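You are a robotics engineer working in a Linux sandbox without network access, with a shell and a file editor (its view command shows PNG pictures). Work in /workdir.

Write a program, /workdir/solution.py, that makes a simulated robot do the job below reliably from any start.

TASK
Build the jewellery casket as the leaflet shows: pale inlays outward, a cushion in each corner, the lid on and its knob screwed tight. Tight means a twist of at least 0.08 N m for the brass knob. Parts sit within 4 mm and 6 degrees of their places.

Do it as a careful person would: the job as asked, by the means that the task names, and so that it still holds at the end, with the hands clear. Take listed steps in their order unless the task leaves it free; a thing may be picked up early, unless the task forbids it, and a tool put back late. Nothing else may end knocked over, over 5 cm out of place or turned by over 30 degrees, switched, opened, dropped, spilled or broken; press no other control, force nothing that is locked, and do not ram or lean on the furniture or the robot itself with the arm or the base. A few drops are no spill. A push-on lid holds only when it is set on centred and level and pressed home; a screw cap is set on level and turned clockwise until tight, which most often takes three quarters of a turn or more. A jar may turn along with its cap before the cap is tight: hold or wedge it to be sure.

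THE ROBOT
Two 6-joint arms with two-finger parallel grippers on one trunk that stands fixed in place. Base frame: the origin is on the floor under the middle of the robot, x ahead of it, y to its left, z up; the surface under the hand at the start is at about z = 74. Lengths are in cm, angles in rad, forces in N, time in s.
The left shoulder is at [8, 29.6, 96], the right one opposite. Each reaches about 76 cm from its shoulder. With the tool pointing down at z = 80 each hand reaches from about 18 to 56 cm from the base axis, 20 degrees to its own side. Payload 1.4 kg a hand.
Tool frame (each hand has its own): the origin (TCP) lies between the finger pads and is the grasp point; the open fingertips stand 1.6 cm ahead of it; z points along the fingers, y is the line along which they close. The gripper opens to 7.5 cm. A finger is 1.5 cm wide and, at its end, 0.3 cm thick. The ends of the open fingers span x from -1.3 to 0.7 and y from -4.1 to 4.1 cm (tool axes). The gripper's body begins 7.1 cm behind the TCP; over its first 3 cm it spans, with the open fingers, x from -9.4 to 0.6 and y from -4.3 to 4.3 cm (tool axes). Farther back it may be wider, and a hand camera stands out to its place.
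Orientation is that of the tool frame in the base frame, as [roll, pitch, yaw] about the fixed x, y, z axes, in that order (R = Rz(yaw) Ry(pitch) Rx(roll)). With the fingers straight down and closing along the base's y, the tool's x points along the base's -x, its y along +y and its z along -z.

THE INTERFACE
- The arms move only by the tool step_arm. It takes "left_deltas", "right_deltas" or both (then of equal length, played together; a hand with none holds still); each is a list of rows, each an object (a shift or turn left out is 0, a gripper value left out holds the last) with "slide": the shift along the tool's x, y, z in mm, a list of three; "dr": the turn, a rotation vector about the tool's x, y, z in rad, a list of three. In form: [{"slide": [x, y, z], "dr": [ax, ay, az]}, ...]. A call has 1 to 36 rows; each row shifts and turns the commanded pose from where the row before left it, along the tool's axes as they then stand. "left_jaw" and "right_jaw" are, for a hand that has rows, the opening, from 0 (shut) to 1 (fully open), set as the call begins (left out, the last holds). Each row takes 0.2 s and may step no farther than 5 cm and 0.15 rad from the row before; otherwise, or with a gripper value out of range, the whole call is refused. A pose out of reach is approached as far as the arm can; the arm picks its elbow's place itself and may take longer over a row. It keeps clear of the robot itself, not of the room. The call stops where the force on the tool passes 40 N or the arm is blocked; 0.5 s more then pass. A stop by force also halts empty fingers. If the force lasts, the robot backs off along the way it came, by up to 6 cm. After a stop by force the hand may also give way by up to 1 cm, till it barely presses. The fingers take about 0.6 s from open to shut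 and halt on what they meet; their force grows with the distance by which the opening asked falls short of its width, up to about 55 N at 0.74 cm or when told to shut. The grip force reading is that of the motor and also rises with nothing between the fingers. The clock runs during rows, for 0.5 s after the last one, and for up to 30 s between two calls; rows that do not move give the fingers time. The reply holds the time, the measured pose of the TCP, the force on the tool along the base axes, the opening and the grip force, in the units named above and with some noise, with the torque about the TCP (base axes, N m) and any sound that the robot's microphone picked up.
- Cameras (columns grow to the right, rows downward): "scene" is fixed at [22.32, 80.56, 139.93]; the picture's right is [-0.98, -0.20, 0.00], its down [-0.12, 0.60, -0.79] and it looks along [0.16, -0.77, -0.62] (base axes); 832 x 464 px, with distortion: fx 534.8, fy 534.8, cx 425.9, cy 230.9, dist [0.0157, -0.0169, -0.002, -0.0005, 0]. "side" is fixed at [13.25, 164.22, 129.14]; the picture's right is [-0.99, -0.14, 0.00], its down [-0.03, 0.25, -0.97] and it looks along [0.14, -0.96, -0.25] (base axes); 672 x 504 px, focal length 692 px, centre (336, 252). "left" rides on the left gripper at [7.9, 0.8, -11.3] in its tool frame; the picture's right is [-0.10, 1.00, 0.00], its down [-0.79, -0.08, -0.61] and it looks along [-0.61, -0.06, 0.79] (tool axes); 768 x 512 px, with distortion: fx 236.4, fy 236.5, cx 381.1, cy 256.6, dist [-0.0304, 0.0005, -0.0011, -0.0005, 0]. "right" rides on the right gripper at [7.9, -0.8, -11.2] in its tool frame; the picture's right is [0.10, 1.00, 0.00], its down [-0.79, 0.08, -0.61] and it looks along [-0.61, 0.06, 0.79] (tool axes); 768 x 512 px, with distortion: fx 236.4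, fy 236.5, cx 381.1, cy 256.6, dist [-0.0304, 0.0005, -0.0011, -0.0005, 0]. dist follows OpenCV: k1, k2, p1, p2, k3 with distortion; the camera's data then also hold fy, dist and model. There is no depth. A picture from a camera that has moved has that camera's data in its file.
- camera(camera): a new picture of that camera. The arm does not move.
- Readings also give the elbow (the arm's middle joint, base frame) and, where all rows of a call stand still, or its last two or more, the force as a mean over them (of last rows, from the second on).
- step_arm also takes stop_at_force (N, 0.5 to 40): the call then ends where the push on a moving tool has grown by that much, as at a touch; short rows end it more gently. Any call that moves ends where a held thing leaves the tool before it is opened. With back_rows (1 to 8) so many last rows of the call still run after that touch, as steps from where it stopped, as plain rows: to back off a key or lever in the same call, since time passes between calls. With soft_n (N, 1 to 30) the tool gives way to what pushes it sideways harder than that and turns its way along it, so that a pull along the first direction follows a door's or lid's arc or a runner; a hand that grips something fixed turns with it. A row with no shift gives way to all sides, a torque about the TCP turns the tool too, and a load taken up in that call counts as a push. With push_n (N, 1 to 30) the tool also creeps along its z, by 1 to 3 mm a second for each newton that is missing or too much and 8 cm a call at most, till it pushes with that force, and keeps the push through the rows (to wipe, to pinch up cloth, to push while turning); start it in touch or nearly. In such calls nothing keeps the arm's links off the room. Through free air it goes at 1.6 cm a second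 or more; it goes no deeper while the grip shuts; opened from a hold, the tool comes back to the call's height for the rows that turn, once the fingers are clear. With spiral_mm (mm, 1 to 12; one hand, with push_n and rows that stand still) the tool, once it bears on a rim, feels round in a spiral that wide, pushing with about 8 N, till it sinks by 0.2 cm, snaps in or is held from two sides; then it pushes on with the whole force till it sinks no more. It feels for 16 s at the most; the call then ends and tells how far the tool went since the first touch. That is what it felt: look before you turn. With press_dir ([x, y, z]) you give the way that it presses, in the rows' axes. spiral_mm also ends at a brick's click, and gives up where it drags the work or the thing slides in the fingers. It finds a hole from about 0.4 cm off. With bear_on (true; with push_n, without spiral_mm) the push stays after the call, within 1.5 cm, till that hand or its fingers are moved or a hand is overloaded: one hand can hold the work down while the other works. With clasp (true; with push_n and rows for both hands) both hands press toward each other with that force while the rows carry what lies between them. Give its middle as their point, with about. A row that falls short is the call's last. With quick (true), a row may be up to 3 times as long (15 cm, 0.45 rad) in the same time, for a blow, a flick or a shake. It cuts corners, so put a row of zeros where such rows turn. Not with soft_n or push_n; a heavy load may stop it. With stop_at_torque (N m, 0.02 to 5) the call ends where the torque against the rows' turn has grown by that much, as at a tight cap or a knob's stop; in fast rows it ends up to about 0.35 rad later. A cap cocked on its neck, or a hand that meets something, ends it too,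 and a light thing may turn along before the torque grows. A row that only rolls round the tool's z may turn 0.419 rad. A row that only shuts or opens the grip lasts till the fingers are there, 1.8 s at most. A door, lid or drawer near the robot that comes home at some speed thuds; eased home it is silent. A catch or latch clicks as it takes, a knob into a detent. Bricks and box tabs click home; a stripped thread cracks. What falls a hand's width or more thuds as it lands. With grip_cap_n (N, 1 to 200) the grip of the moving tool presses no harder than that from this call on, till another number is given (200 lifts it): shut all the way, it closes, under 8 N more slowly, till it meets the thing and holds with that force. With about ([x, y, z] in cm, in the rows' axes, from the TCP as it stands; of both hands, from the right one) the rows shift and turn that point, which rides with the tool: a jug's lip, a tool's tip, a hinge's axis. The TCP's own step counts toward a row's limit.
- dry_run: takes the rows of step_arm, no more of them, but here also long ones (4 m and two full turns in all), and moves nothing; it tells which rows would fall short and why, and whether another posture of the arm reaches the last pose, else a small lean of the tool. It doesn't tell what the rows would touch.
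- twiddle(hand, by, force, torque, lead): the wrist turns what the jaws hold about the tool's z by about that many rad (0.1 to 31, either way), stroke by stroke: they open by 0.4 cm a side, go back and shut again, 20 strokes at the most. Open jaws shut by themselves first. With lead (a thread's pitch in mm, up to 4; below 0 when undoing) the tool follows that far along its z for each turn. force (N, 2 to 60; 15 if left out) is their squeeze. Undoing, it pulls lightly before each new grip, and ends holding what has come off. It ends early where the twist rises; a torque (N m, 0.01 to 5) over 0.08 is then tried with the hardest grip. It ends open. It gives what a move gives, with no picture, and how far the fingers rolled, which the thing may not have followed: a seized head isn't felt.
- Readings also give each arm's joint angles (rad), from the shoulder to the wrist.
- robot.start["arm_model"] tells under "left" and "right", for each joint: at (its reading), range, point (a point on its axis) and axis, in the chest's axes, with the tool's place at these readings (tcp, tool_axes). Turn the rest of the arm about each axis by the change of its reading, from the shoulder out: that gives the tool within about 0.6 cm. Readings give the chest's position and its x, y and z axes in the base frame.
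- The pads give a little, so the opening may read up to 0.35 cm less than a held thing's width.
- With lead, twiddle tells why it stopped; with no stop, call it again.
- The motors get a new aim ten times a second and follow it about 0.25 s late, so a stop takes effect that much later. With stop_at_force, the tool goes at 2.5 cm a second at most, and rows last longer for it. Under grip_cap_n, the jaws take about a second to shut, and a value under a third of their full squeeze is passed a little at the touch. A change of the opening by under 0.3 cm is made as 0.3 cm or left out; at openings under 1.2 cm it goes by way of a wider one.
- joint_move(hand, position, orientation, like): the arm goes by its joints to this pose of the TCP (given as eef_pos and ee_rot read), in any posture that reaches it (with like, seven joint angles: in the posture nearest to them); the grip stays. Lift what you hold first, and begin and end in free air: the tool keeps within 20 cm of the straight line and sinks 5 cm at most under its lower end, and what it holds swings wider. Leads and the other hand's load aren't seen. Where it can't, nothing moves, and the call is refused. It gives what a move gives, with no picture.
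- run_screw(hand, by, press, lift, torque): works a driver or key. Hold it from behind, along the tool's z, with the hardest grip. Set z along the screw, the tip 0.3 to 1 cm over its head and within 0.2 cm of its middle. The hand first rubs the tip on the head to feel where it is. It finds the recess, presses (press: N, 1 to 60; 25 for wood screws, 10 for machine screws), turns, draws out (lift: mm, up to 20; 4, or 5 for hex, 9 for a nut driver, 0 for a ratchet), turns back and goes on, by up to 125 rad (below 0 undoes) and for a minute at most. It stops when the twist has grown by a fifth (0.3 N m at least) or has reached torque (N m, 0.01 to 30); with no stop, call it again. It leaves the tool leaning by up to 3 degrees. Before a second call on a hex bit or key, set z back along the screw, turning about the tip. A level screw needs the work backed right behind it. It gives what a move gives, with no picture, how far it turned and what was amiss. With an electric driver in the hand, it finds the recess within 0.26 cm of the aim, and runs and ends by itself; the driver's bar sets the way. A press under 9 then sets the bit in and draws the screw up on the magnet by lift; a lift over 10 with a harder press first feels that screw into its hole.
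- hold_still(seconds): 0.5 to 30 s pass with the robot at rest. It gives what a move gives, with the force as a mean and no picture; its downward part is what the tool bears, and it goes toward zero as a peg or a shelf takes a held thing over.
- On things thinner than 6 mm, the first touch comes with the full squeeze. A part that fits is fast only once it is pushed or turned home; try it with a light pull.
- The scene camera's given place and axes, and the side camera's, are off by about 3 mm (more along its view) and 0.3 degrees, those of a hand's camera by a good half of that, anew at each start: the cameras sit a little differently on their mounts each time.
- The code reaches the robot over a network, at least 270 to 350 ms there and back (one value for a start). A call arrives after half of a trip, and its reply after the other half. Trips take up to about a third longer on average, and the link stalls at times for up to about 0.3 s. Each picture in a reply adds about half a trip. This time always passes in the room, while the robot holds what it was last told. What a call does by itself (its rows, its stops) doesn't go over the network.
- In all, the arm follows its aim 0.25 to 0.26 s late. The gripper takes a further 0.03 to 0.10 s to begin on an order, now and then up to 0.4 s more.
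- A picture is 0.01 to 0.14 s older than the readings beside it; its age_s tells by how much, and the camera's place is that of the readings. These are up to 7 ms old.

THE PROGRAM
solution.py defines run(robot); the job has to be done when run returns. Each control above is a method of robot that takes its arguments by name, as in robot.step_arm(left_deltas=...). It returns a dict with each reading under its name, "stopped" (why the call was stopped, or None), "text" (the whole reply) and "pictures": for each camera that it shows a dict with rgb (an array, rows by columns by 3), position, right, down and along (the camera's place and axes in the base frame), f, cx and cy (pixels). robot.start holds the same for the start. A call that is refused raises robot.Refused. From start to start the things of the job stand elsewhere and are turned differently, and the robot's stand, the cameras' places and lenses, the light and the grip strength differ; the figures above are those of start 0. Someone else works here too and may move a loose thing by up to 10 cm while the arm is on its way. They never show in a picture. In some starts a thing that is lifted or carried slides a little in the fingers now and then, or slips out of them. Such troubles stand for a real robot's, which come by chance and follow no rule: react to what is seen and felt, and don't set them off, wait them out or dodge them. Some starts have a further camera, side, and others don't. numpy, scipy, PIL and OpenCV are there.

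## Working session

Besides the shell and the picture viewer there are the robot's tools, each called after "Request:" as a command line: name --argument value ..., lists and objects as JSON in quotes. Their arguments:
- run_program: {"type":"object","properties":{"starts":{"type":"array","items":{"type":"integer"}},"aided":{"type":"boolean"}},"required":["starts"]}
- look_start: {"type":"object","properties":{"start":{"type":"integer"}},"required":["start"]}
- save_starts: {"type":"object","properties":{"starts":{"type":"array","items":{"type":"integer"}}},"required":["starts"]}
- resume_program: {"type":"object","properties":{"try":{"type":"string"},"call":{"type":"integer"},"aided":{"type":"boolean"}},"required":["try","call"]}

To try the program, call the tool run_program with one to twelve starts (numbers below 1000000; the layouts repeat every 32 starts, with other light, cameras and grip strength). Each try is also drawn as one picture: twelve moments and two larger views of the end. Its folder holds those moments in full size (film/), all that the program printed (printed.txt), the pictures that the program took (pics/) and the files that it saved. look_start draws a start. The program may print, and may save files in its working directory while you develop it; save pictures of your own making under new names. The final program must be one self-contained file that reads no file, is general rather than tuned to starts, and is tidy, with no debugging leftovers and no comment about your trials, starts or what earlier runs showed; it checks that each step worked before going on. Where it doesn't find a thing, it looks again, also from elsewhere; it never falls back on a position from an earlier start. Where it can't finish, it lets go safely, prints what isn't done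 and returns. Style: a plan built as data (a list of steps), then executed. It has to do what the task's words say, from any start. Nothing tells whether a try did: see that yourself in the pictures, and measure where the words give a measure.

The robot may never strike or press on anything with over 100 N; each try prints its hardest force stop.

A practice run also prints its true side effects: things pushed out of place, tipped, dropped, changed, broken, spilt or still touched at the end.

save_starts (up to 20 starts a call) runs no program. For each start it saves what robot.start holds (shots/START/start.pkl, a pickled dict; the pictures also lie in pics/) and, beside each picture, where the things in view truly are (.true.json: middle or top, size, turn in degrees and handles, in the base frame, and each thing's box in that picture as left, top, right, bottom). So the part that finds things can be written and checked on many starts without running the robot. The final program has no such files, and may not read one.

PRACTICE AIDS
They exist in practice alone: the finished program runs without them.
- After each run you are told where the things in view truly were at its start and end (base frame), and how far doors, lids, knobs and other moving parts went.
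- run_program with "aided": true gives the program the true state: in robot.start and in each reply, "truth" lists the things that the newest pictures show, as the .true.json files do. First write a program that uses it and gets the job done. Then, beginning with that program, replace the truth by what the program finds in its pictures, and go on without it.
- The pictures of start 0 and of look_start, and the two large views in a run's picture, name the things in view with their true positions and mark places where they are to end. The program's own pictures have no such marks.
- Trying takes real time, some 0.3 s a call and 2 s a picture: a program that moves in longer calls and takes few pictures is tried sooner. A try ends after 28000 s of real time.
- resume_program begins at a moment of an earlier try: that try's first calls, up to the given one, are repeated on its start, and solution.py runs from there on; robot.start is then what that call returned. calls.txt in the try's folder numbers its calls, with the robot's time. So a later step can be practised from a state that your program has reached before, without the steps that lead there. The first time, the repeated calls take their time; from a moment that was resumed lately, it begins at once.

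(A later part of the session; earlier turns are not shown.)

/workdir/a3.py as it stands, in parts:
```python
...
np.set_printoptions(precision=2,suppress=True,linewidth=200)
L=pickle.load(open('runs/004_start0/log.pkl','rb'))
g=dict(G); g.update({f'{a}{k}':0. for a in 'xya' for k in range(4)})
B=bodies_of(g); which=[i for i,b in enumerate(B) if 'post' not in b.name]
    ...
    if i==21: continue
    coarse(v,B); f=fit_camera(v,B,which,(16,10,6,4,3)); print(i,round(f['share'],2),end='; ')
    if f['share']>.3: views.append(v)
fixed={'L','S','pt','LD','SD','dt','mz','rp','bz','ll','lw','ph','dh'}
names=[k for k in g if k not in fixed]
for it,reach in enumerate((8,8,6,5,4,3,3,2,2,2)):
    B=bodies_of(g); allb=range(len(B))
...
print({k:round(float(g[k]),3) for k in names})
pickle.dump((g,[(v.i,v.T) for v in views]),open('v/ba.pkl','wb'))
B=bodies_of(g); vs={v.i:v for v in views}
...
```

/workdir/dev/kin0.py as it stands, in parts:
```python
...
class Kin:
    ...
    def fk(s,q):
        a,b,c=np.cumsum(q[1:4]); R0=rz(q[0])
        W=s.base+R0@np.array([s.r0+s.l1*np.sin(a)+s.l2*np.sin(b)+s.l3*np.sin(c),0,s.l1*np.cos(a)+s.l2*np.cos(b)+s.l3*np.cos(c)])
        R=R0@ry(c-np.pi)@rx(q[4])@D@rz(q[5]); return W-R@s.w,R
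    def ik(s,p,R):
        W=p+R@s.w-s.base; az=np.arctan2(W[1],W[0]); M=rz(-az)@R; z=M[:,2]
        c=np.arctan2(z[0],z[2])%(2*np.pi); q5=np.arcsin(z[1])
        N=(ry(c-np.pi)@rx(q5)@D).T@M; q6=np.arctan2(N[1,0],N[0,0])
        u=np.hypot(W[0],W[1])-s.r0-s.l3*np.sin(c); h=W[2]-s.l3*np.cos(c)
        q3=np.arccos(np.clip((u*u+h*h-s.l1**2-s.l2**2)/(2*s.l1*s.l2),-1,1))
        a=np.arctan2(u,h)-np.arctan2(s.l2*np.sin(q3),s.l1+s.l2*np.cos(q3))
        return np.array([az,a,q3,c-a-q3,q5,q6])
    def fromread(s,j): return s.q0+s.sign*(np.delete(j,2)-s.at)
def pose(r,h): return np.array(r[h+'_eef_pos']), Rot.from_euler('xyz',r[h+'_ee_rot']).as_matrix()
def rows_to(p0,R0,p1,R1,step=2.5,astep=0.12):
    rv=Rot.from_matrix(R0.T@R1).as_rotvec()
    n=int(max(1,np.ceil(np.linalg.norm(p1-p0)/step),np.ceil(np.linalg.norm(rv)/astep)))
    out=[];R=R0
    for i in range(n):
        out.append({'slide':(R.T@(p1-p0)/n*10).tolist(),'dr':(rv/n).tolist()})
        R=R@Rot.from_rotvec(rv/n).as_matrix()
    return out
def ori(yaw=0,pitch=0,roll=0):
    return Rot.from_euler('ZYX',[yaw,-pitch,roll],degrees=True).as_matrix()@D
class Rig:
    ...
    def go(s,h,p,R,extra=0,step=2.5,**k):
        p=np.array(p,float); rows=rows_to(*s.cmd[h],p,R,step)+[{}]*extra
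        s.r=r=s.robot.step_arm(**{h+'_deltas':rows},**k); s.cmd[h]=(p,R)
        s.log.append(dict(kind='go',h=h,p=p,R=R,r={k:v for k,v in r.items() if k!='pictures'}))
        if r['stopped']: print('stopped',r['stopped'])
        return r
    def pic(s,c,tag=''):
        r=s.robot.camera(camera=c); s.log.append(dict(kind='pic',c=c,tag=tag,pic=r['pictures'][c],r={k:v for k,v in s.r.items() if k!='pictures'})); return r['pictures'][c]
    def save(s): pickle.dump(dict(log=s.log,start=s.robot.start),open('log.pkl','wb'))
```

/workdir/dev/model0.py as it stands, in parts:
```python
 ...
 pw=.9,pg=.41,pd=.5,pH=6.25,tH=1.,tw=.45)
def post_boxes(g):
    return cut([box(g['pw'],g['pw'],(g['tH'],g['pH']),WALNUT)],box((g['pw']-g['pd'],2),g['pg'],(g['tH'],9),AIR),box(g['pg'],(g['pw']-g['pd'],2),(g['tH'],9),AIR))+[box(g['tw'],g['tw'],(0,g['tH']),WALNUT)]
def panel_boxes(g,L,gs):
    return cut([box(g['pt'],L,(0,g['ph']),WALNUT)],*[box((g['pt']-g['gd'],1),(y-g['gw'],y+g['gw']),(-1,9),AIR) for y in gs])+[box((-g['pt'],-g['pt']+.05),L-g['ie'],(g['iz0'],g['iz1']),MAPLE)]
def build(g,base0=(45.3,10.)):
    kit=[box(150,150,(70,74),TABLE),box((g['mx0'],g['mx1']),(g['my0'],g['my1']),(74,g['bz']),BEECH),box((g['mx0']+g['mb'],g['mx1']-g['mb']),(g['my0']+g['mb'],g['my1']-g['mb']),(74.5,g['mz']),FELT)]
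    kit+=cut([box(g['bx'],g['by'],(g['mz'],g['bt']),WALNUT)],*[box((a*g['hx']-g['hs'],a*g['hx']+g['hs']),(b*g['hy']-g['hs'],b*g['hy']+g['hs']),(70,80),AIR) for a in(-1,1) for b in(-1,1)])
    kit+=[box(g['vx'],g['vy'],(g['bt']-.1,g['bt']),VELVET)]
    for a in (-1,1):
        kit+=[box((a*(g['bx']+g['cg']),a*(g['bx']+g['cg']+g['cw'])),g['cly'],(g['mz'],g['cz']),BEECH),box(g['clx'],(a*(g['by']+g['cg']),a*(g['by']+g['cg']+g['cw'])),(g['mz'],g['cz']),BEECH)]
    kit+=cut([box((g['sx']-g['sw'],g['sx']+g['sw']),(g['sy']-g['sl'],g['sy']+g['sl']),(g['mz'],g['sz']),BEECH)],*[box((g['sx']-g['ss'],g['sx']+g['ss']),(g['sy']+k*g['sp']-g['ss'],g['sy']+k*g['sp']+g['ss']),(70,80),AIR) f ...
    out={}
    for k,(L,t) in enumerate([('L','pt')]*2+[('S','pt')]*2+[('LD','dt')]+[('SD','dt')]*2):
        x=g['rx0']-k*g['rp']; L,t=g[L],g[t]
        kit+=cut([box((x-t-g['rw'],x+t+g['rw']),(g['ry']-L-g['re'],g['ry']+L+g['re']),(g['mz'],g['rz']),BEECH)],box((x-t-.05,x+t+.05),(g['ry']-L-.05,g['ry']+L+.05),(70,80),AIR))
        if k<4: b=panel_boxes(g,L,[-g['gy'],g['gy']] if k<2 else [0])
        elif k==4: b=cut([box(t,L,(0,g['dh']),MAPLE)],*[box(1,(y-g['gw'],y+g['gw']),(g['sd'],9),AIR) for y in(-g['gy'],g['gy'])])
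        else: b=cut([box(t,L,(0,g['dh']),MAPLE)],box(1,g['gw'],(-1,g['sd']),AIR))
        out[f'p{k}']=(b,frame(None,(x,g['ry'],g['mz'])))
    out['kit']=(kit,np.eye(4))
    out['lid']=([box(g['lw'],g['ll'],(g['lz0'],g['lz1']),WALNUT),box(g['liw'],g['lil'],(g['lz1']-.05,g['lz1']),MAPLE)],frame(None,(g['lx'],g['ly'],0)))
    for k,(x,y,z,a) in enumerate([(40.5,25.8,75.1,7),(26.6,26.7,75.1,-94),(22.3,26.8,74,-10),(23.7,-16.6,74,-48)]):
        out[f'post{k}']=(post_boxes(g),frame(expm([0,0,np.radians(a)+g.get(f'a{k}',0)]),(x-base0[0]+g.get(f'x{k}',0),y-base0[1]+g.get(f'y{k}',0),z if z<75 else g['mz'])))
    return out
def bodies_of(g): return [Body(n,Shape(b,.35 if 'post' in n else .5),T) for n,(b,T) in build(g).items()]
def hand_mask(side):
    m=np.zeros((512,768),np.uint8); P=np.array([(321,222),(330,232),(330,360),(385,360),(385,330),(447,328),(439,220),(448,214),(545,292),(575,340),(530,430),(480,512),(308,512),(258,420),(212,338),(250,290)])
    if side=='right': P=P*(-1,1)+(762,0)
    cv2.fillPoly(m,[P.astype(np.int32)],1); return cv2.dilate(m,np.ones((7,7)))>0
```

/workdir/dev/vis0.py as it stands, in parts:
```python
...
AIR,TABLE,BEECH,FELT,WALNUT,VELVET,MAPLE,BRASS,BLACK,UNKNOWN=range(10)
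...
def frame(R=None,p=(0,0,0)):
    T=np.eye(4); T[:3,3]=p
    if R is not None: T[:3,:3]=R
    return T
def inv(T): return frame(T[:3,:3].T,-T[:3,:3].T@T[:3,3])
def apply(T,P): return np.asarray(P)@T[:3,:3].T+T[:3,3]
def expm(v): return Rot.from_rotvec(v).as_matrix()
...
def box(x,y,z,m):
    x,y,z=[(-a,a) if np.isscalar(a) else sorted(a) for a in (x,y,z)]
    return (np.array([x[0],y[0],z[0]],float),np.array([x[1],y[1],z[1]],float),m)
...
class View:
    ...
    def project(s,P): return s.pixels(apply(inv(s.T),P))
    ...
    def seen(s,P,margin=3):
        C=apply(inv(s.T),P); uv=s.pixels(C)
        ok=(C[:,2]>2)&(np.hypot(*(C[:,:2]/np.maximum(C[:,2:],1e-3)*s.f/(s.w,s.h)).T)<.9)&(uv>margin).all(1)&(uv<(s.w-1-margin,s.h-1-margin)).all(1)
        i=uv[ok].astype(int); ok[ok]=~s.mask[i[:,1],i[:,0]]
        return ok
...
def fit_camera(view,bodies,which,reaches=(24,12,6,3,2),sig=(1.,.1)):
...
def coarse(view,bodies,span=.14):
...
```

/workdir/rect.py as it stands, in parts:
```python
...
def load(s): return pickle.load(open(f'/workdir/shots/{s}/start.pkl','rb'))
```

View /workdir/v/a.png

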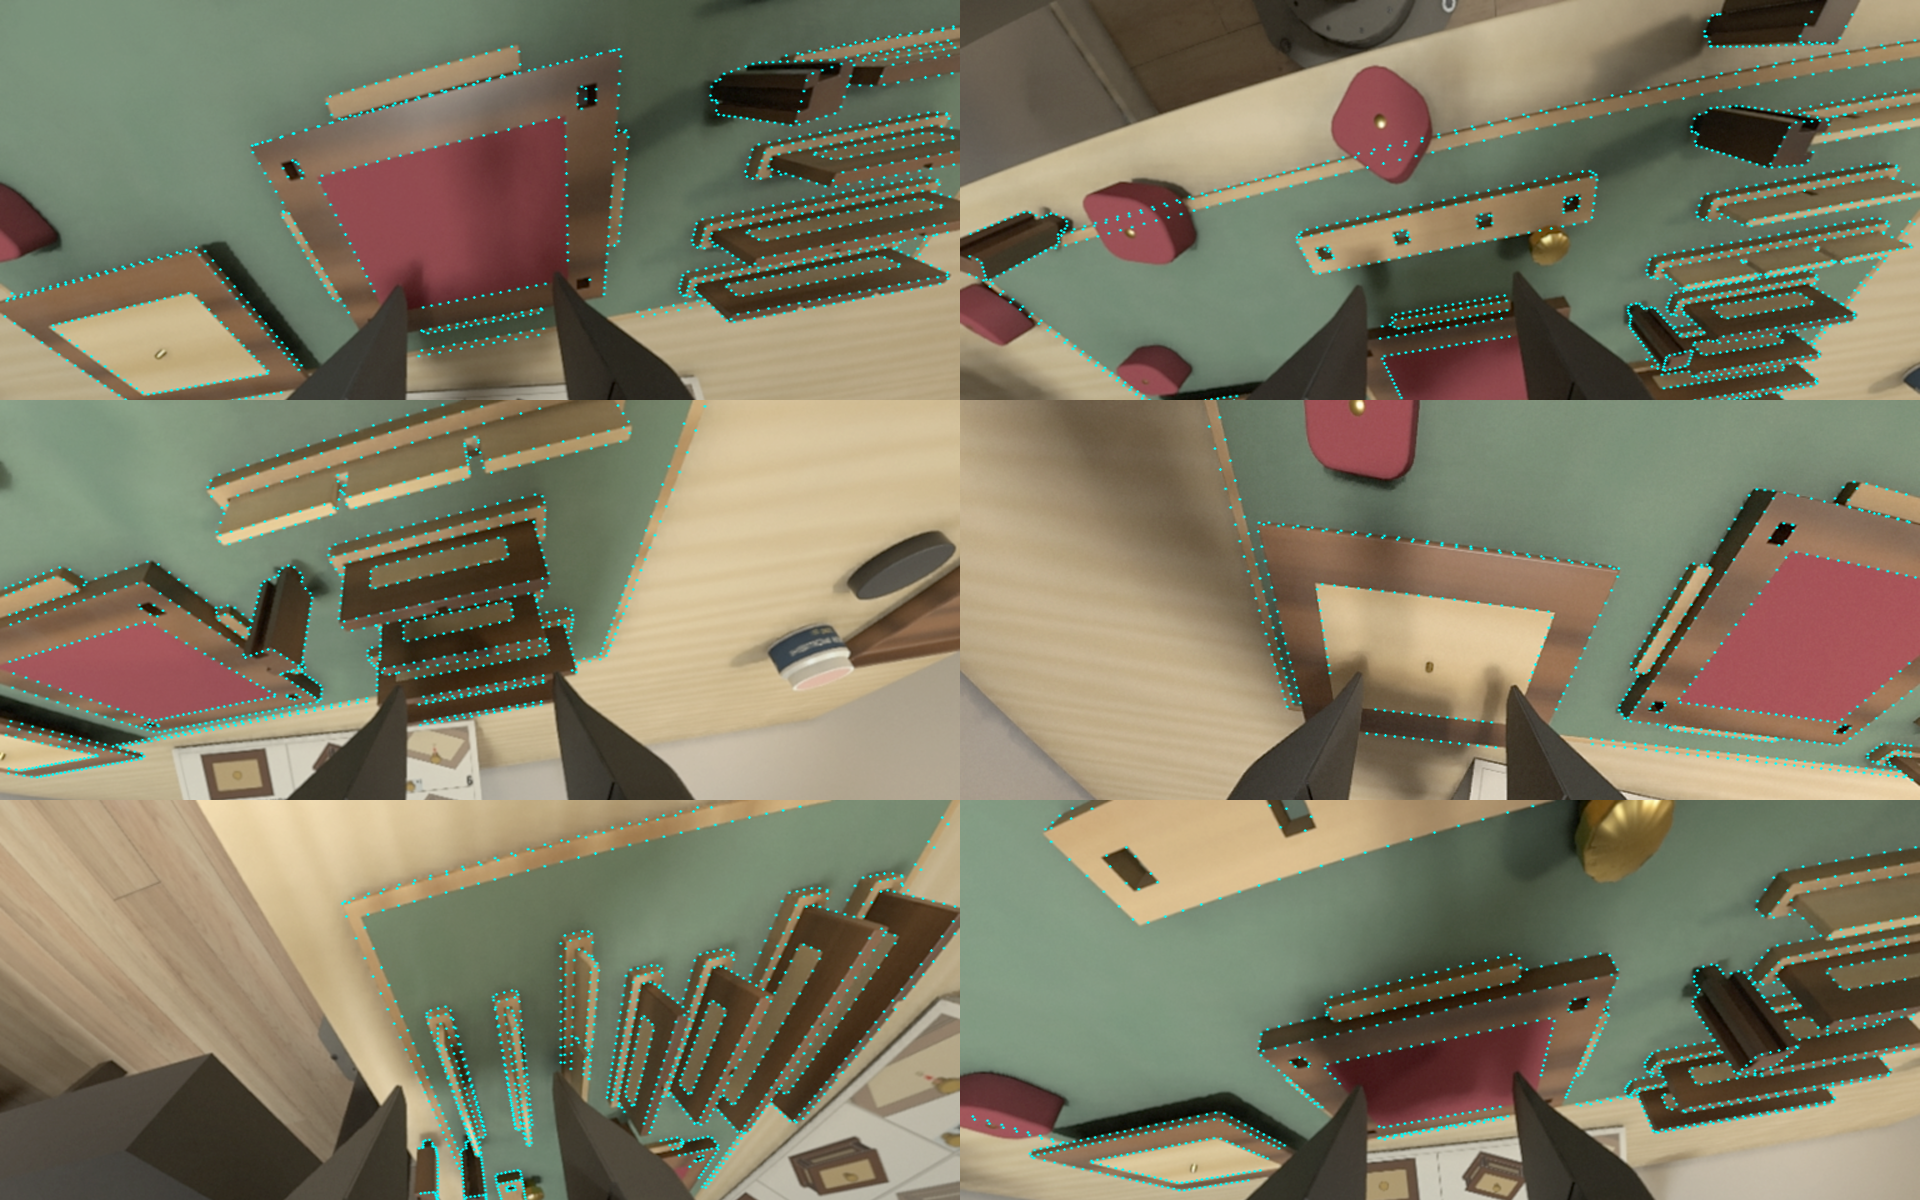

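```bash
cd /workdir; cat > a4.py <<'E'
import sys; sys.path.insert(0,'dev')
from model0 import *
import pickle
L=pickle.load(open('runs/004_start0/log.pkl','rb')); g,Ts=pickle.load(open('v/ba.pkl','rb'))
V=[e for e in L['log'] if e['kind']=='pic' and e['tag']=='view']; vs={}
for i,T in Ts: v=View(V[i]['pic']); v.T=T; v.mask=hand_mask(V[i]['c']); vs[i]=v
def plane(v,T,ax,half,px=320,grid=.5,label=''):
    a=(np.arange(px)+.5)/px*2*half-half; U,W=np.meshgrid(a,-a); P=np.zeros((px,px,3)); P[...,ax[0]]=U; P[...,ax[1]]=W
    uv=v.project(apply(T,P)).astype(np.float32); im=cv2.remap(v.rgb,uv[...,0],uv[...,1],cv2.INTER_CUBIC)
    im=(255*(im.clip(0,255)/255)**.6).astype(np.uint8)[...,::-1].copy()
    for x in np.arange(-4,4.01,grid):
        for y in np.arange(-4,4.01,grid):
            cv2.circle(im,(int((x+half)/2/half*px),int((half-y)/2/half*px)),2 if x==0 or y==0 else 1,(255,255,0),-1)
    return cv2.putText(im,label,(3,14),0,.5,(0,255,255),1)
def best(P,N,n):
    sc=[]
    for i,v in vs.items():
        d=v.T[:3,3]-P; r=np.linalg.norm(d)
        if v.seen(P[None],15)[0]: C=apply(inv(v.T),P); sc.append(((d@N)/r/r/C[2]*r,i))
    return [i for _,i in sorted(sc)[::-1][:n]]
if __name__=='__main__':
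    Bd=build(g); ims=[]
    for k in range(3):
        T=Bd[f'post{k}'][1]@frame(None,(0,0,6.25))
        ims+=[plane(vs[i],T,(0,1),1.25,label=f'post{k} v{i}') for i in best(T[:3,3],np.array([0,0,1.]),2)]
    for k,y in ((3,0),(2,0),(1,-2.6)):
        T=Bd[f'p{k}'][1]@frame(None,(0,y,5))
        ims+=[plane(vs[i],T,(0,1),1.25,label=f'panel{k} v{i}') for i in best(T[:3,3],np.array([0,0,1.]),1)]
    T=Bd['p4'][1]@frame(None,(-.2,2.6,2.5)); ims+=[plane(vs[i],T,(1,2),1.25,label=f'ld v{i}') for i in best(T[:3,3],np.array([-1.,0,0]),1)]
    T=Bd['p4'][1]@frame(None,(0,2.6,3.4)); ims+=[plane(vs[i],T,(0,1),1.25,label=f'ld v{i}') for i in best(T[:3,3],np.array([0,0,1.]),1)]
    T=Bd['p5'][1]@frame(None,(-.2,0,1.5)); ims+=[plane(vs[i],T,(1,2),1.25,label=f'cd v{i}') for i in best(T[:3,3],np.array([-1.,0,0]),1)]
    T=frame(None,(-5.616,8.017,76.68)); ims+=[plane(vs[i],T,(0,1),1.25,label=f'hole v{i}') for i in best(T[:3,3],np.array([0,0,1.]),1)]
    for k,a,n in ((1,1,0),(2,0,0),(0,1,0)):
        T0=Bd[f'post{k}'][1]; 
        c=[]
        for r in range(4):
            T=T0@frame(expm([0,0,r*np.pi/2]))@frame(None,(.42,0,1)); i=best(T[:3,3],T[:3,0],1)[0]; d=vs[i].T[:3,3]-T[:3,3]; c.append((d@T[:3,0]/(d@d),r,i,T))
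        _,r,i,T=max(c,key=lambda x:x[0]); ims.append(plane(vs[i],T,(1,2),1.25,label=f'tenon{k} r{r} v{i}'))
    T=frame(expm([0,0,0]),(3.72,-25.05,77.72)); ims+=[plane(vs[26],T,(1,2),1.25,label='stud'),plane(vs[25],T@frame(None,(0,0,.8)),(0,1),1.25,label='stud top')]
    cv2.imwrite('v/a.png',np.vstack([np.hstack(ims[i:i+6]) for i in range(0,18,6)]))
E
python3 a4.py
```

```text
(no output)
```

View /workdir/v/a.png

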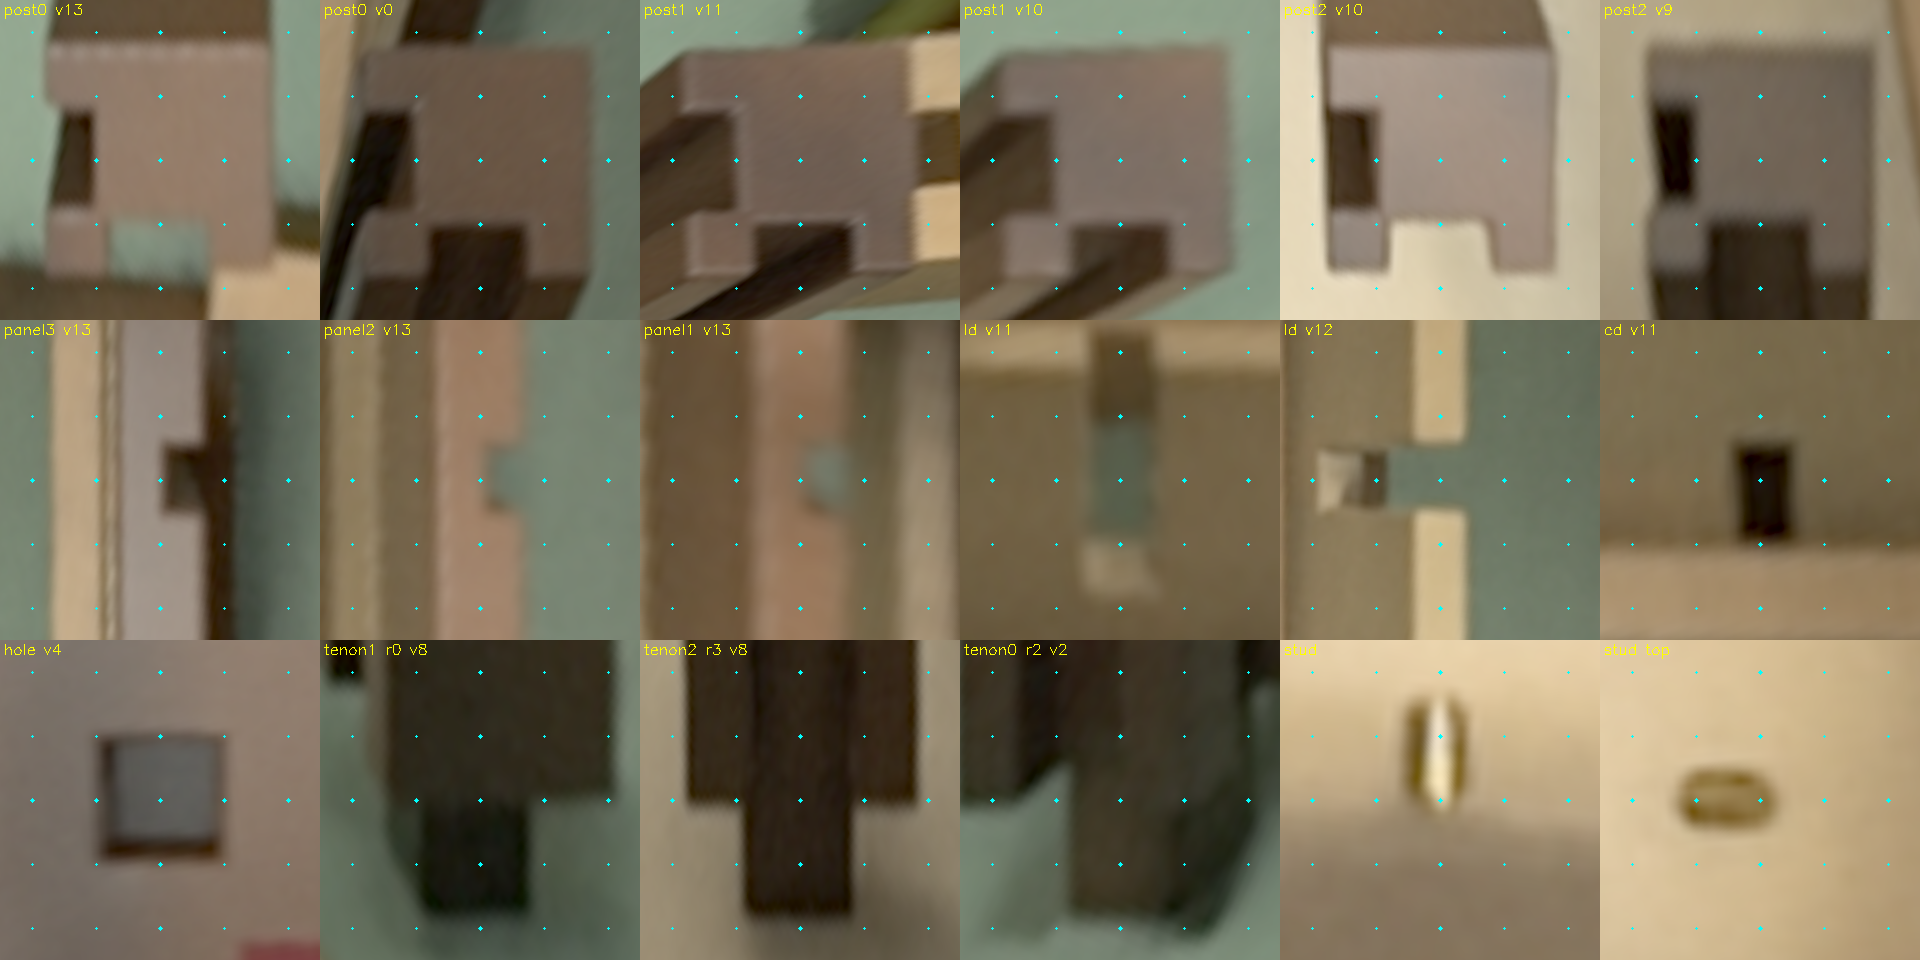

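```bash
cd /workdir; python3 - <<'E'
import re,pickle
g,_=pickle.load(open('v/ba.pkl','rb'))
s=open('dev/model0.py').read()
s=s.replace("box((g['pw']-g['pd'],2),g['pg'],(g['tH'],9),AIR),box(g['pg'],(g['pw']-g['pd'],2),(g['tH'],9),AIR)","box((g['pd']-g['pw'],-2),g['pg'],(g['tH'],9),AIR),box(g['pg'],(g['pd']-g['pw'],-2),(g['tH'],9),AIR)")
g.update(pg=.4,pd=.4,gd=.3,gw=.25,tw=.43,L=7.47,S=5.07)
for k in range(4): g[f'x{k}']-=.3
s=s.replace('def post_boxes','G.update(%r)\ndef post_boxes'%{k:round(float(v),3) for k,v in g.items()}).replace('(45.3,10.)','(45.,10.)')
open('dev/model0.py','w').write(s)
s=open('a3.py').read().replace('-45.3','-45').replace("; g.update({f'{a}{k}':0. for a in 'xya' for k in range(4)})","").replace("(8,8,6,5,4,3,3,2,2,2)","(3,2,2,2)").replace("fixed={'L','S','pt','LD','SD','dt','mz','rp','bz','ll','lw','ph','dh'}","fixed={'mz','rp'}").replace("print(i,round(f['share'],2),end='; ')","")
open('a3.py','w').write(s)
E
python3 a3.py
cat > a5.py <<'E'
import sys; sys.path.insert(0,'dev')
from model0 import *
from kin0 import Kin,pose
import pickle
np.set_printoptions(precision=1,suppress=True,linewidth=200)
L=pickle.load(open('runs/004_start0/log.pkl','rb')); g,Ts=pickle.load(open('v/ba.pkl','rb')); B=bodies_of(g)
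K={h:Kin(L['start']['arm_model'][h],np.array([0,0,96.])) for h in('left','right')}
def one(e,T=None):
    h=e['c']; v=View(e['pic']); v.mask=hand_mask(h); S=frame(None,(45,10,0)); v.T=inv(S)@v.told
    if T is None: coarse(v,B); fit_camera(v,B,range(len(B)),(16,10,6,4,3,2,2))
    else: v.T=T
    p,R=pose(e['r'],h); Tr=frame(R,p); X=inv(Tr)@v.told; Tt=S@v.T@inv(X)
    q=K[h].ik(p,R); return q,K[h].ik(Tt[:3,3],Tt[:3,:3])-q,Tt[:3,3]-p,X
for e in L['log']:
    if e['kind']=='pic' and e['tag']=='ramp':
        q,d,dp,X=one(e); print((q*1000).round(),d*1000,dp*10,X[:3,3].round(3)*10)
V=[e for e in L['log'] if e['kind']=='pic' and e['tag']=='view']
for i,T in Ts:
    q,d,dp,X=one(V[i],T); print(i,V[i]['c'][0],(q*100).round(),(d*1000).round(),dp*10)
E
python3 a5.py
```

```text
0 0.87 0.06
1 0.86 0.015
2 0.86 0.01
3 0.86 0.006
{'mx0': -20.482, 'mx1': 11.473, 'my0': -36.996, 'my1': 37.001, 'mb': 0.728, 'bz': 74.968, 'bx': 7.192, 'by': 9.59, 'bt': 76.639, 'hx': 5.607, 'hy': 8.005, 'hs': 0.463, 'vx': 4.999, 'vy': 6.905, 'cw': 0.988, 'cg': 0.073, 'cz': 75.807, 'clx': 3.485, 'cly': 4.987, 'sx': -15.499, 'sy': 0.747, 'sw': 1.407, 'sl': 9.659, 'sz': 76.347, 'sp': 5.502, 'ss': 0.483, 'rx0': 8.389, 'ry': 24.51, 'rz': 76.021, 'rw': 0.545, 're': 0.619, 'L': 7.42, 'S': 5.029, 'pt': 0.345, 'ph': 4.923, 'LD': 7.873, 'SD': 5.476, 'dt': 0.2, 'dh': 3.329, 'ie': 1.553, 'iz0': 1.704, 'iz1': 3.21, 'lx': 3.697, 'ly': -24.991, 'lw': 6.739, 'll': 9.178, 'lz0': 77.157, 'lz1': 77.712, 'liw': 4.217, 'lil': 6.604, 'gy': 2.598, 'gw': 0.264, 'gd': 0.278, 'sd': 1.603, 'pw': 0.877, 'pg': 0.396, 'pd': 0.38, 'pH': 6.188, 'tH': 1.25, 'tw': 0.42, 'x0': -0.003, 'x1': -0.009, 'x2': -0.001, 'x3': 0.028, 'y0': 0.011, 'y1': 0.003, 'y2': 0.02, 'y3': -0.002, 'a0': -0.001, 'a1': -0.004, 'a2': 0.012, 'a3': 0.002}
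[-397.  774.  812. 1546.    7. -386.] [-17.2 -19.2  24.4 -34.4  25.8  79.9] [ 2.  -0.4  0.9] [  79.2    6.8 -111.9]
[-392.  782.  812. 1570.   13. -383.] [-22.3 -19.3  23.9 -35.5  23.   78.2] [ 1.3 -2.9  0.9] [  79.1    6.7 -111.7]
[-388.  790.  812. 1596.   36. -360.] [-22.3 -18.8  22.9 -36.4  22.2  77.9] [ 1.9 -3.1  0.9] [  79.1    7.  -111.6]
[-380.  796.  828. 1618.   63. -336.] [-22.6 -17.7  20.8 -36.   21.   77.6] [ 2.4 -3.4  0.8] [  79.4    7.2 -111.7]
[-381.  800.  826. 1619.   62. -337.] [-21.5 -19.5  25.1 -35.2  26.3  79.1] [ 1.8 -1.6  0.7] [  78.8    6.8 -111.5]
[-386.  798.  827. 1597.   49. -354.] [-16.5 -17.8  22.6 -31.6  28.1  80.3] [2.3 0.6 0.8] [  78.4    6.4 -110.8]
[-389.  798.  817. 1565.   22. -381.] [-16.  -18.3  24.9 -32.9  29.2  80.4] [2.  0.9 0.4] [  79.     6.7 -111.7]
[-400.  796.  811. 1549.    1. -399.] [-16.2 -17.9  25.1 -32.5  30.2  80.6] [1.8 1.  0.2] [  78.5    6.3 -111.3]
[-409.  796.  784. 1526.  -21. -426.] [-15.7 -18.5  26.9 -33.7  30.8  81.4] [ 1.7  1.1 -0. ] [  78.7    6.1 -111.2]
[-418.  797.  767. 1511.  -47. -451.] [-15.8 -17.8  27.  -33.8  31.5  81.5] [ 1.5  1.1 -0.4] [  78.9    6.5 -111.3]
[-423.  794.  770. 1481.  -63. -470.] [-16.  -17.6  26.1 -33.   31.5  81. ] [ 1.3  0.8 -0.3] [  79.2    6.6 -111.6]
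[-420.  793.  770. 1487.  -58. -464.] [-20.2 -17.6  25.  -33.3  27.4  78.4] [ 0.5 -1.7  0.1] [  79.2    7.2 -111.6]
[-418.  794.  771. 1514.  -40. -438.] [-22.  -17.7  24.3 -33.5  25.   78.6] [ 0.4 -2.7  0.3] [  79.3    6.9 -111.7]
[-408.  794.  785. 1539.  -19. -416.] [-22.6 -19.4  25.1 -33.9  24.   77.6] [ 0.4 -2.9  0.8] [  79.3    7.9 -111.7]
[-399.  794.  802. 1558.    6. -394.] [-23.  -17.5  23.  -34.8  23.5  77.4] [ 1.1 -3.2  0.5] [  79.2    7.4 -111.9]
0 l [-42.  94.  78. 143.   1. -41.] [-16. -19.  26. -34.  29.  81.] [2.1 0.5 0.7]
1 l [-40. 120.  21. 171.   0. -41.] [-21. -43.  75. -61.  28.  80.] [ 1.4 -2.8  1.2]
2 l [-60.  41. 181.  55.  25. -53.] [-21.  -8.   4. -14.  32.  78.] [ 1.2 -0.7  3.6]
3 l [ -41.   56.  145.  107.    3. -162.] [-21. -19.  20. -29.  31.  82.] [-3.3 -2.2  1.3]
4 l [-53.  71. 124. 117.   3.  67.] [-20.  -8.   9. -23.  27.  74.] [ 5.  -4.   1.8]
5 l [-49.  61. 128. 116. -13. 124.] [-26. -11.  13. -25.  29.  74.] [ 3.4 -7.8  2.4]
6 l [-62.  59. 120. 135.   1.  -8.] [-19.  -7.   7. -26.  26.  77.] [ 4.  -2.3  0.3]
7 l [-62.  38. 170. 105.   1. -61.] [-22.  -8.   5. -23.  27.  75.] [ 2.2 -0.8  0. ]
8 l [ -70.   22.  205.   68.   31. -100.] [-24.  -6.  -1. -10.  31.  73.] [ 1.  -1.2  2.9]
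9 l [-55.  22. 177. 111.   4. -91.] [-28. -14.   9. -23.  32.  73.] [ 0.2 -1.1  0.9]
10 l [ 11.  18. 196.  94.   0.   9.] [-22. -27.  22. -25.  23.  77.] [1.3 1.7 1.7]
11 l [ 21.  -4. 230.  35. -10.  16.] [-23. -32.  20. -14.  32.  77.] [-0.3  1.9  4.2]
12 l [ 17.  24. 192.  48.  -9.  15.] [-14. -27.  25. -25.  24.  83.] [-0.2  2.6  4.1]
13 l [ 12.  80.  97. 130.  -3.  12.] [-11. -29.  44. -42.  18.  85.] [0.8 2.1 1.4]
14 l [ 10.  54. 149. 109.  -2. 165.] [-22. -24.  34. -32.  19.  78.] [ 3.6 -5.6  2.3]
15 l [ 37.  36. 174. 113. -33. 195.] [-18. -29.  34. -36.  22.  81.] [ 3.9 -2.5  1.6]
16 l [ 37.   5. 213. 100. -20. 196.] [-20. -33.  28. -22.  17.  82.] [ 3.4 -2.6  2. ]
17 l [ 25.  23. 189. 106. -20. 202.] [-15. -31.  31. -30.  19.  76.] [ 3.2 -2.2  2.6]
18 l [ -0. -10. 195. 126.   4.  32.] [-20. -25.  16. -19.  19.  76.] [2.4 2.2 1.3]
19 l [-44.   9. 184.  58.  59. -59.] [-24. -15.   4.  -1.  37.  75.] [-3.1  0.2  6.7]
20 l [-29.  37. 173.  33.  52. -47.] [-25. -19.  14. -11.  37.  78.] [-3.8 -1.9  6.8]
22 l [-39.   0. 170. 127.  20. -74.] [-31. -16.   7. -14.  32.  72.] [-0.6 -0.8  2.9]
23 l [ 22. -57. 210. 147.   6. -17.] [-28. -31.   6.  -4.  25.  72.] [-1.1  3.8  2.1]
24 r [ 37.  55. 119. 141.  -0.  36.] [ 31. -34.  38. -41. -62.  17.] [0.4 2.  1.6]
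25 r [ 32.  95.  78. 141.  -0.  33.] [ 34. -46.  70. -61. -62.  17.] [-1.1  5.2  1.9]
26 r [ 48.  30. 201.  22. -29.  37.] [ 37. -31.  31. -28. -68.  14.] [-3.2  2.3  7.2]
27 r [   3.   51.  164.   82.   66. -131.] [ 23. -26.  29. -30. -56.   3.] [-1.1  0.   0. ]
28 r [  40.   70.  101.  141.    2. -118.] [ 30. -30.  36. -37. -56.  15.] [0.2 4.1 5.7]
29 r [ 74. 107.  42. 163.   1. -50.] [ 30. -39.  68. -61. -59.  16.] [-1.1  5.9  2.1]
30 r [ 66.  27. 169. 119.   1. -56.] [ 42. -22.  15. -25. -59.  24.] [0.6 4.7 3.5]
31 r [  15.    0.  213.  101.   59. -160.] [ 25. -31.  15. -18. -59.   6.] [ 1.1 -3.5  0.6]
32 r [ 52.   4. 179. 130.   1. -54.] [ 39. -27.  13. -23. -57.  23.] [2.2 2.1 3.8]
33 r [ 18.   5. 155. 155.   1.  16.] [ 37. -37.  26. -30. -55.  17.] [0.2 0.6 1.4]
```

```bash
cd /workdir; cat > a6.py <<'E'
import sys; sys.path.insert(0,'dev')
from kin0 import *
np.set_printoptions(precision=3,suppress=True,linewidth=200)
L=pickle.load(open('runs/004_start0/log.pkl','rb'))
K={h:Kin(L['start']['arm_model'][h],np.array([0,0,96.])) for h in('left','right')}
def jac(k,q):
    p,R=k.fk(q); J=[]
    for d in np.eye(6):
        p2,R2=k.fk(q+d*1e-6); J.append(np.r_[(p2-p)/100,Rot.from_matrix(R2@R.T).as_rotvec()]/1e-6)
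    return np.array(J).T
for h in K:
    k=K[h]; Es=[e for e in L['log'] if e['kind']=='go' and e['h']==h and (h=='right' or e.get('tag'))]; X=[];Y=[];Z=[]
    for e in Es:
        q=k.ik(*pose(e['r'],h)); X.append(k.ik(e['p'],e['R'])-q); Y.append(jac(k,q).T@np.r_[e['r'][h+'_contact_force'],e['r'][h+'_torque']]); Z.append(q-k.fromread(e['r'][h+'_joint angles']))
    X,Y=np.array(X),np.array(Y); print(h,'read diff',np.mean(Z,0)*1000,np.std(Z,0)*1000)
    for j in range(6):
        a=np.polyfit(X[:,j],Y[:,j],1); print(j,a,'res',np.std(Y[:,j]-np.polyval(a,X[:,j])).round(3),'rad',(np.std(Y[:,j]-np.polyval(a,X[:,j]))/abs(a[0])).round(4))
    if h=='left':
        for i in range(0,45,2): print((X[i]*1000).round(),Y[i].round(2))
E
python3 a6.py
```

```text
left read diff [-0.102 -0.159 -0.497  0.023 -0.214 -0.074] [0.689 1.048 1.624 1.169 0.839 0.856]
0 [-45.56   -0.021] res 0.236 rad 0.0052
1 [-9.247  0.157] res 0.891 rad 0.0964
2 [-87.505  -0.151] res 1.16 rad 0.0133
3 [-32.424   0.179] res 1.11 rad 0.0342
4 [-17.733   0.016] res 0.097 rad 0.0055
5 [-11.644  -0.001] res 0.069 rad 0.006
[ -2.  24. -14.  14.   1.  -7.] [-0.24  1.    2.47  2.08 -0.01  0.18]
[ 2. 26. -3. 14. 13.  8.] [-0.51  0.39  1.35  1.22 -0.26 -0.02]
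[ 4. 25.  6. 16. 19. 14.] [-0.1  -0.65 -0.07  0.38 -0.16 -0.09]
[ 7. 26. 10. 13. 20. 15.] [ 0.   -0.97 -0.41  0.19 -0.12 -0.09]
[ 7. 27.  4. 13. 17. 13.] [-0.41 -0.39  0.88  1.24 -0.32 -0.05]
[ 5. 23.  3.  3.  6.  6.] [-0.01  0.31  1.34  1.23 -0.04  0.07]
[  0.  16.  -4. -11.  -6.  -9.] [-0.11  0.8   1.73  1.39  0.08  0.09]
[ -3.  11. -13. -20. -14. -16.] [-0.18  1.54  2.95  2.28  0.11  0.23]
[ -6.   7. -18. -14. -14. -16.] [0.2  1.62 2.59 1.81 0.25 0.22]
[ -9.  -0. -19.  -4. -14. -13.] [0.09 0.63 0.66 0.34 0.16 0.1 ]
[ -9.  -7. -16. -13. -16. -19.] [0.26 1.31 1.13 0.44 0.3  0.19]
[-10. -11. -21.  -9. -16. -14.] [0.49 0.89 0.51 0.   0.39 0.21]
[ -8. -16. -10. -14. -19. -15.] [ 0.45  0.14 -0.05 -0.09  0.31  0.13]
[-10. -22. -16. -15. -14. -17.] [ 0.53  1.24  0.51 -0.25  0.35  0.14]
[ -9. -26. -13. -17. -19. -14.] [0.48 1.14 0.75 0.12 0.35 0.18]
[ -5. -26. -12.  -1.  -9.  -3.] [ 0.17  0.41 -0.92 -1.33  0.2  -0.05]
[ -1. -20.  -2.   8.   3.  12.] [-0.12  0.44 -0.26 -0.65 -0.09 -0.15]
[  2. -14.   6.  15.  15.  15.] [-0.13 -0.88 -2.08 -1.85 -0.27 -0.25]
[ 7. -8. 11. 15. 16. 13.] [-0.36 -1.34 -2.28 -1.76 -0.39 -0.31]
[ 7. -0. 10. 14. 19. 17.] [-0.36 -1.22 -2.1  -1.62 -0.3  -0.24]
[ 8.  3.  2.  9. 16. 14.] [-0.1  -0.14 -0.03  0.02 -0.17 -0.13]
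[ 6. 10.  4. 19. 18. 16.] [-0.27 -1.09 -1.56 -1.05 -0.28 -0.22]
[ 9. 15. 12. 13. 19. 13.] [-0.4  -1.1  -1.04 -0.45 -0.31 -0.15]
right read diff [ 0.414  0.238 -0.053 -0.076 -0.237  0.315] [1.109 0.997 1.511 1.274 1.041 1.131]
0 [-60.766   0.115] res 0.414 rad 0.0068
1 [34.136  0.307] res 0.586 rad 0.0172
2 [-108.672    0.07 ] res 0.517 rad 0.0048
3 [92.194  0.544] res 0.885 rad 0.0096
4 [7.489 0.201] res 0.133 rad 0.0178
5 [-2.987  0.06 ] res 0.163 rad 0.0545
```

```bash
cd /workdir; cat >> a6.py <<'E'
print('-----')
from scipy.optimize import least_squares
data=[(K[e['h']],e,e['h']) for e in L['log'] if e['kind']=='go' and (e['h']=='right' or e.get('tag'))]
Js=[];Xs=[];Ws=[]
for k,e,h in data:
    q=k.ik(*pose(e['r'],h)); Xs.append(k.ik(e['p'],e['R'])-q); Js.append(jac(k,q)); Ws.append(np.r_[e['r'][h+'_contact_force'],e['r'][h+'_torque']])
Js,Xs,Ws=map(np.array,(Js,Xs,Ws)); ramp=np.array([bool(e.get('tag')) for _,e,_ in data])
A=np.c_[Xs[ramp],np.ones(ramp.sum())]; C=np.linalg.lstsq(A,Ws[ramp],rcond=None)[0]; print(C.T.round(1)); print('res',(A@C-Ws[ramp]).std(0))
print('JT A',(Js[ramp][20].T@C.T[:,:6]).round(1)); print('J^-T',np.linalg.inv(Js[ramp][20].T).round(2))
for lam in (0,.02,.05,.1):
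    M=np.linalg.inv(Js@Js.transpose(0,2,1)+lam**2*np.eye(6))@Js
    f=lambda x:((np.einsum('nij,nj->ni',M,-x[:6]*Xs+x[6:])-Ws)*[1,1,1,0,0,0])[ramp].ravel()
    s=least_squares(f,np.r_[80,80,80,10,10,10,np.zeros(6)]); print(lam,s.x.round(2),s.fun.reshape(-1,6).std(0))
E
python3 a6.py | sed -n '/-----/,$p'
```

```text
-----
[[ 196.  -252.   164.6  244.7  -93.3  -79.3    0.4]
 [-190.7  106.3  -58.9 -106.    26.9   15.3   -0.3]
 [ 134.3    5.7  108.2   97.  -104.9  -11.2    0.2]
 [  -0.2   -0.2   -0.4   -2.    -3.4   -1.4    0. ]
 [   1.8   -0.9   -0.9   -0.8    1.8   -3.1   -0. ]
 [  -0.4    0.1   -0.9   -0.9    2.4    5.2   -0. ]]
res [1.82  0.818 0.713 0.03  0.025 0.024]
JT A [[-38.2  -3.7   5.6   1.8  -3.7  -2.9]
 [-67.8  14.4 -54.9 -57.   48.1   6.1]
 [-89.3  65.8 -66.6 -87.7  46.   18.5]
 [-53.2  64.9 -37.9 -61.   18.7  15.1]
 [-19.7   0.3  -0.2  -3.7  -4.1  -2.8]
 [ -7.8   4.5  -1.6  -3.6  -1.2  -4.6]]
J^-T [[ 0.84  4.84 -8.47  3.63  0.02  0.84]
 [ 2.01 -2.03  3.55 -1.54  0.04  2.01]
 [ 0.   -0.18 -3.65  3.83 -0.    0.  ]
 [-0.33  0.49 -0.84  0.74  0.92 -0.35]
 [ 0.14  1.17 -1.85  1.61 -0.38  0.15]
 [ 0.1  -0.08  0.14 -0.05 -0.02 -0.9 ]]
0 [ 47.5   44.16  26.01 -22.8   -4.49   9.6   19.07   6.31   6.17   6.15   3.86 -19.17] [2.043 0.906 1.021 0.    0.    0.   ]
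0.02 [ 48.33  45.98  28.29 -22.54  -4.32   9.56  35.68   4.05   3.9    3.89   2.37 -35.8 ] [2.068 0.91  1.025 0.    0.    0.   ]
0.05 [  53.61   49.76   39.51  -19.21   -3.71    9.31  147.49  -11.48  -11.48  -11.66   -7.78 -148.  ] [2.178 0.952 0.998 0.    0.    0.   ]
0.1 [  58.46   55.34   75.99   -7.85    5.52   10.35  213.95  -22.08  -21.1   -22.32  -14.36 -215.9 ] [2.305 1.029 0.916 0.    0.    0.   ]
```

```bash
cd /workdir; cat > solution.py <<'E'
import sys; sys.path.insert(0,'/workdir/dev')
from kin0 import *
def run(robot):
    g=Rig(robot); go=g.go; pic=g.pic
    go('right',[28,-35,98],ori()); go('left',[44,14,92],ori(),extra=2)
    k=g.kin['left']
    go('left',[44,14,86],ori(0,10),extra=2)
    for jaw in (1,.7,.4,.25,.1,0,1):
        go('left',*g.cmd['left'],extra=4,left_jaw=jaw); pic('left','jaw')
    go('right',[44,-5,100],ori(90,45),extra=2); pic('right','grip'); pic('left','grip')
    go('left',[44,14,88],ori(-80,0),extra=2); pic('right','grip'); pic('left','grip')
    go('left',[44,14,88],ori(80,0),extra=2); pic('right','grip'); pic('left','grip')
    go('right',[28,-35,98],ori()); go('left',[44,14,88],ori(0,10),extra=2)
    q=k.ik(*g.cmd['left'])
    def tri(n): return [1]*n+[-1]*(2*n)+[1]*n
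    for tag,st,n in (('a',[.0015,.004,0,.003,.003,.003],14),('b',[0,0,.003,0,0,0],16),('c',[.004,.012,0,.008,.008,.008],8),('d',[0,0,.01,0,0,0],8)):
        for s in tri(n):
            q=q+s*np.array(st); go('left',*k.fk(q)); g.log[-1]['tag']=tag
    p0,R0=g.cmd['left']
    for q3 in (.4,.3,.2,.1,.05,.01):
        qq=np.array([-.2,1.45-q3/2,q3,1.5-q3/2,0,0]); p,R=k.fk(qq)
        print(q3,p.round(1),robot.dry_run(left_deltas=rows_to(p0,R0,p,R))['text'][:150])
    for q3 in (.4,.3,.2,.1,.05,.2,.1,.4):
        qq=np.array([.1,1.35-q3/2,q3,1.6-q3/2,0,0]); r=go('left',*k.fk(qq),extra=1); print(q3,(k.fromread(r['left_joint angles'])-qq).round(3),r['text'].split('\n')[0][:100],[x for x in r if 'short' in x])
    g.save()
E
```

```text
(no output)
```

Request:
run_program --starts '[0]'

```text
start 0: the program ran to its end; ended at 264 s after 226 calls; force stops 0; side effects: none; picture: runs/005_start0/film.png
truly, at the start (base frame, cm): corner post middle [40.5, 25.8, 78.2], turned 7.0 degrees; corner post middle [26.6, 26.7, 78.2], turned -94.0 degrees; corner post middle [22.3, 26.8, 77.1], turned -10.0 degrees; corner post middle [23.7, -16.6, 77.1], turned -48.0 degrees; long side panel middle [53.4, 34.5, 77.6], turned -90.0 degrees; long side panel middle [49.1, 34.5, 77.6], turned -90.0 degrees; short end panel middle [44.8, 34.5, 77.6], turned -90.0 degrees; short end panel middle [40.5, 34.5, 77.6], turned -90.0 degrees; long divider middle [36.2, 34.5, 76.8], turned -90.0 degrees; cross divider middle [31.9, 34.5, 76.8], turned -90.0 degrees; cross divider middle [27.6, 34.5, 76.8], turned -90.0 degrees; red velvet cushion middle [37.4, -18.9, 76.5], turned 177.0 degrees; red velvet cushion middle [28.7, -28.7, 76.0], turned 53.0 degrees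; red velvet cushion middle [25.0, -7.8, 76.5], turned 69.0 degrees; red velvet cushion middle [23.4, 8.8, 76.2], turned 131.0 degrees; casket lid middle [48.7, -15.0, 77.5], turned -90.0 degrees
truly, at the end (base frame, cm): corner post middle [40.5, 25.8, 78.2], turned 7.0 degrees; corner post middle [26.6, 26.7, 78.2], turned -94.0 degrees; corner post middle [22.3, 26.8, 77.1], turned -10.0 degrees; corner post middle [23.7, -16.6, 77.1], turned -48.0 degrees; long side panel middle [53.4, 34.5, 77.6], turned -90.0 degrees; long side panel middle [49.1, 34.5, 77.6], turned -90.0 degrees; short end panel middle [44.8, 34.5, 77.6], turned -90.0 degrees; short end panel middle [40.5, 34.5, 77.6], turned -90.0 degrees; long divider middle [36.2, 34.5, 76.8], turned -90.0 degrees; cross divider middle [31.9, 34.5, 76.8], turned -90.0 degrees; cross divider middle [27.6, 34.5, 76.8], turned -90.0 degrees; red velvet cushion middle [37.4, -18.9, 76.5], turned 177.0 degrees; red velvet cushion middle [28.7, -28.7, 76.0], turned 53.0 degrees; red velvet cushion middle [25.0, -7.8, 76.5], turned 69.0 degrees; red velvet cushion middle [23.4, 8.8, 76.2], turned 131.0 degrees; casket lid middle [48.7, -15.0, 77.5], turned -90.0 degrees
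0.4 [57.4 19.6 77.9] every row is in reach
0.3 [57.9 19.5 77.9] every row is in reach
0.2 [58.2 19.4 77.9] every row is in reach
0.1 [58.4 19.4 77.8] every row is in reach
0.05 [58.4 19.4 77.8] every row is in reach
0.01 [58.4 19.4 77.8] every row is in reach
0.4 [-0.002 -0.042  0.056 -0.038  0.012 -0.014] time_s: 254.7 []
0.3 [-0.002 -0.05   0.066 -0.039  0.009 -0.014] time_s: 256.0 []
0.2 [-0.002 -0.06   0.087 -0.05   0.009 -0.012] time_s: 257.2 []
0.1 [-0.002 -0.087  0.142 -0.076  0.009 -0.012] time_s: 258.5 []
0.05 [-0.002 -0.081  0.129 -0.073  0.009 -0.012] time_s: 259.8 []
0.2 [-0.002 -0.03   0.045 -0.023  0.009 -0.012] time_s: 261.0 []
0.1 [-0.002 -0.064  0.11  -0.055  0.009 -0.012] time_s: 262.3 []
0.4 [-0.002  0.025  0.046  0.001  0.009 -0.012] time_s: 263.6 []
```

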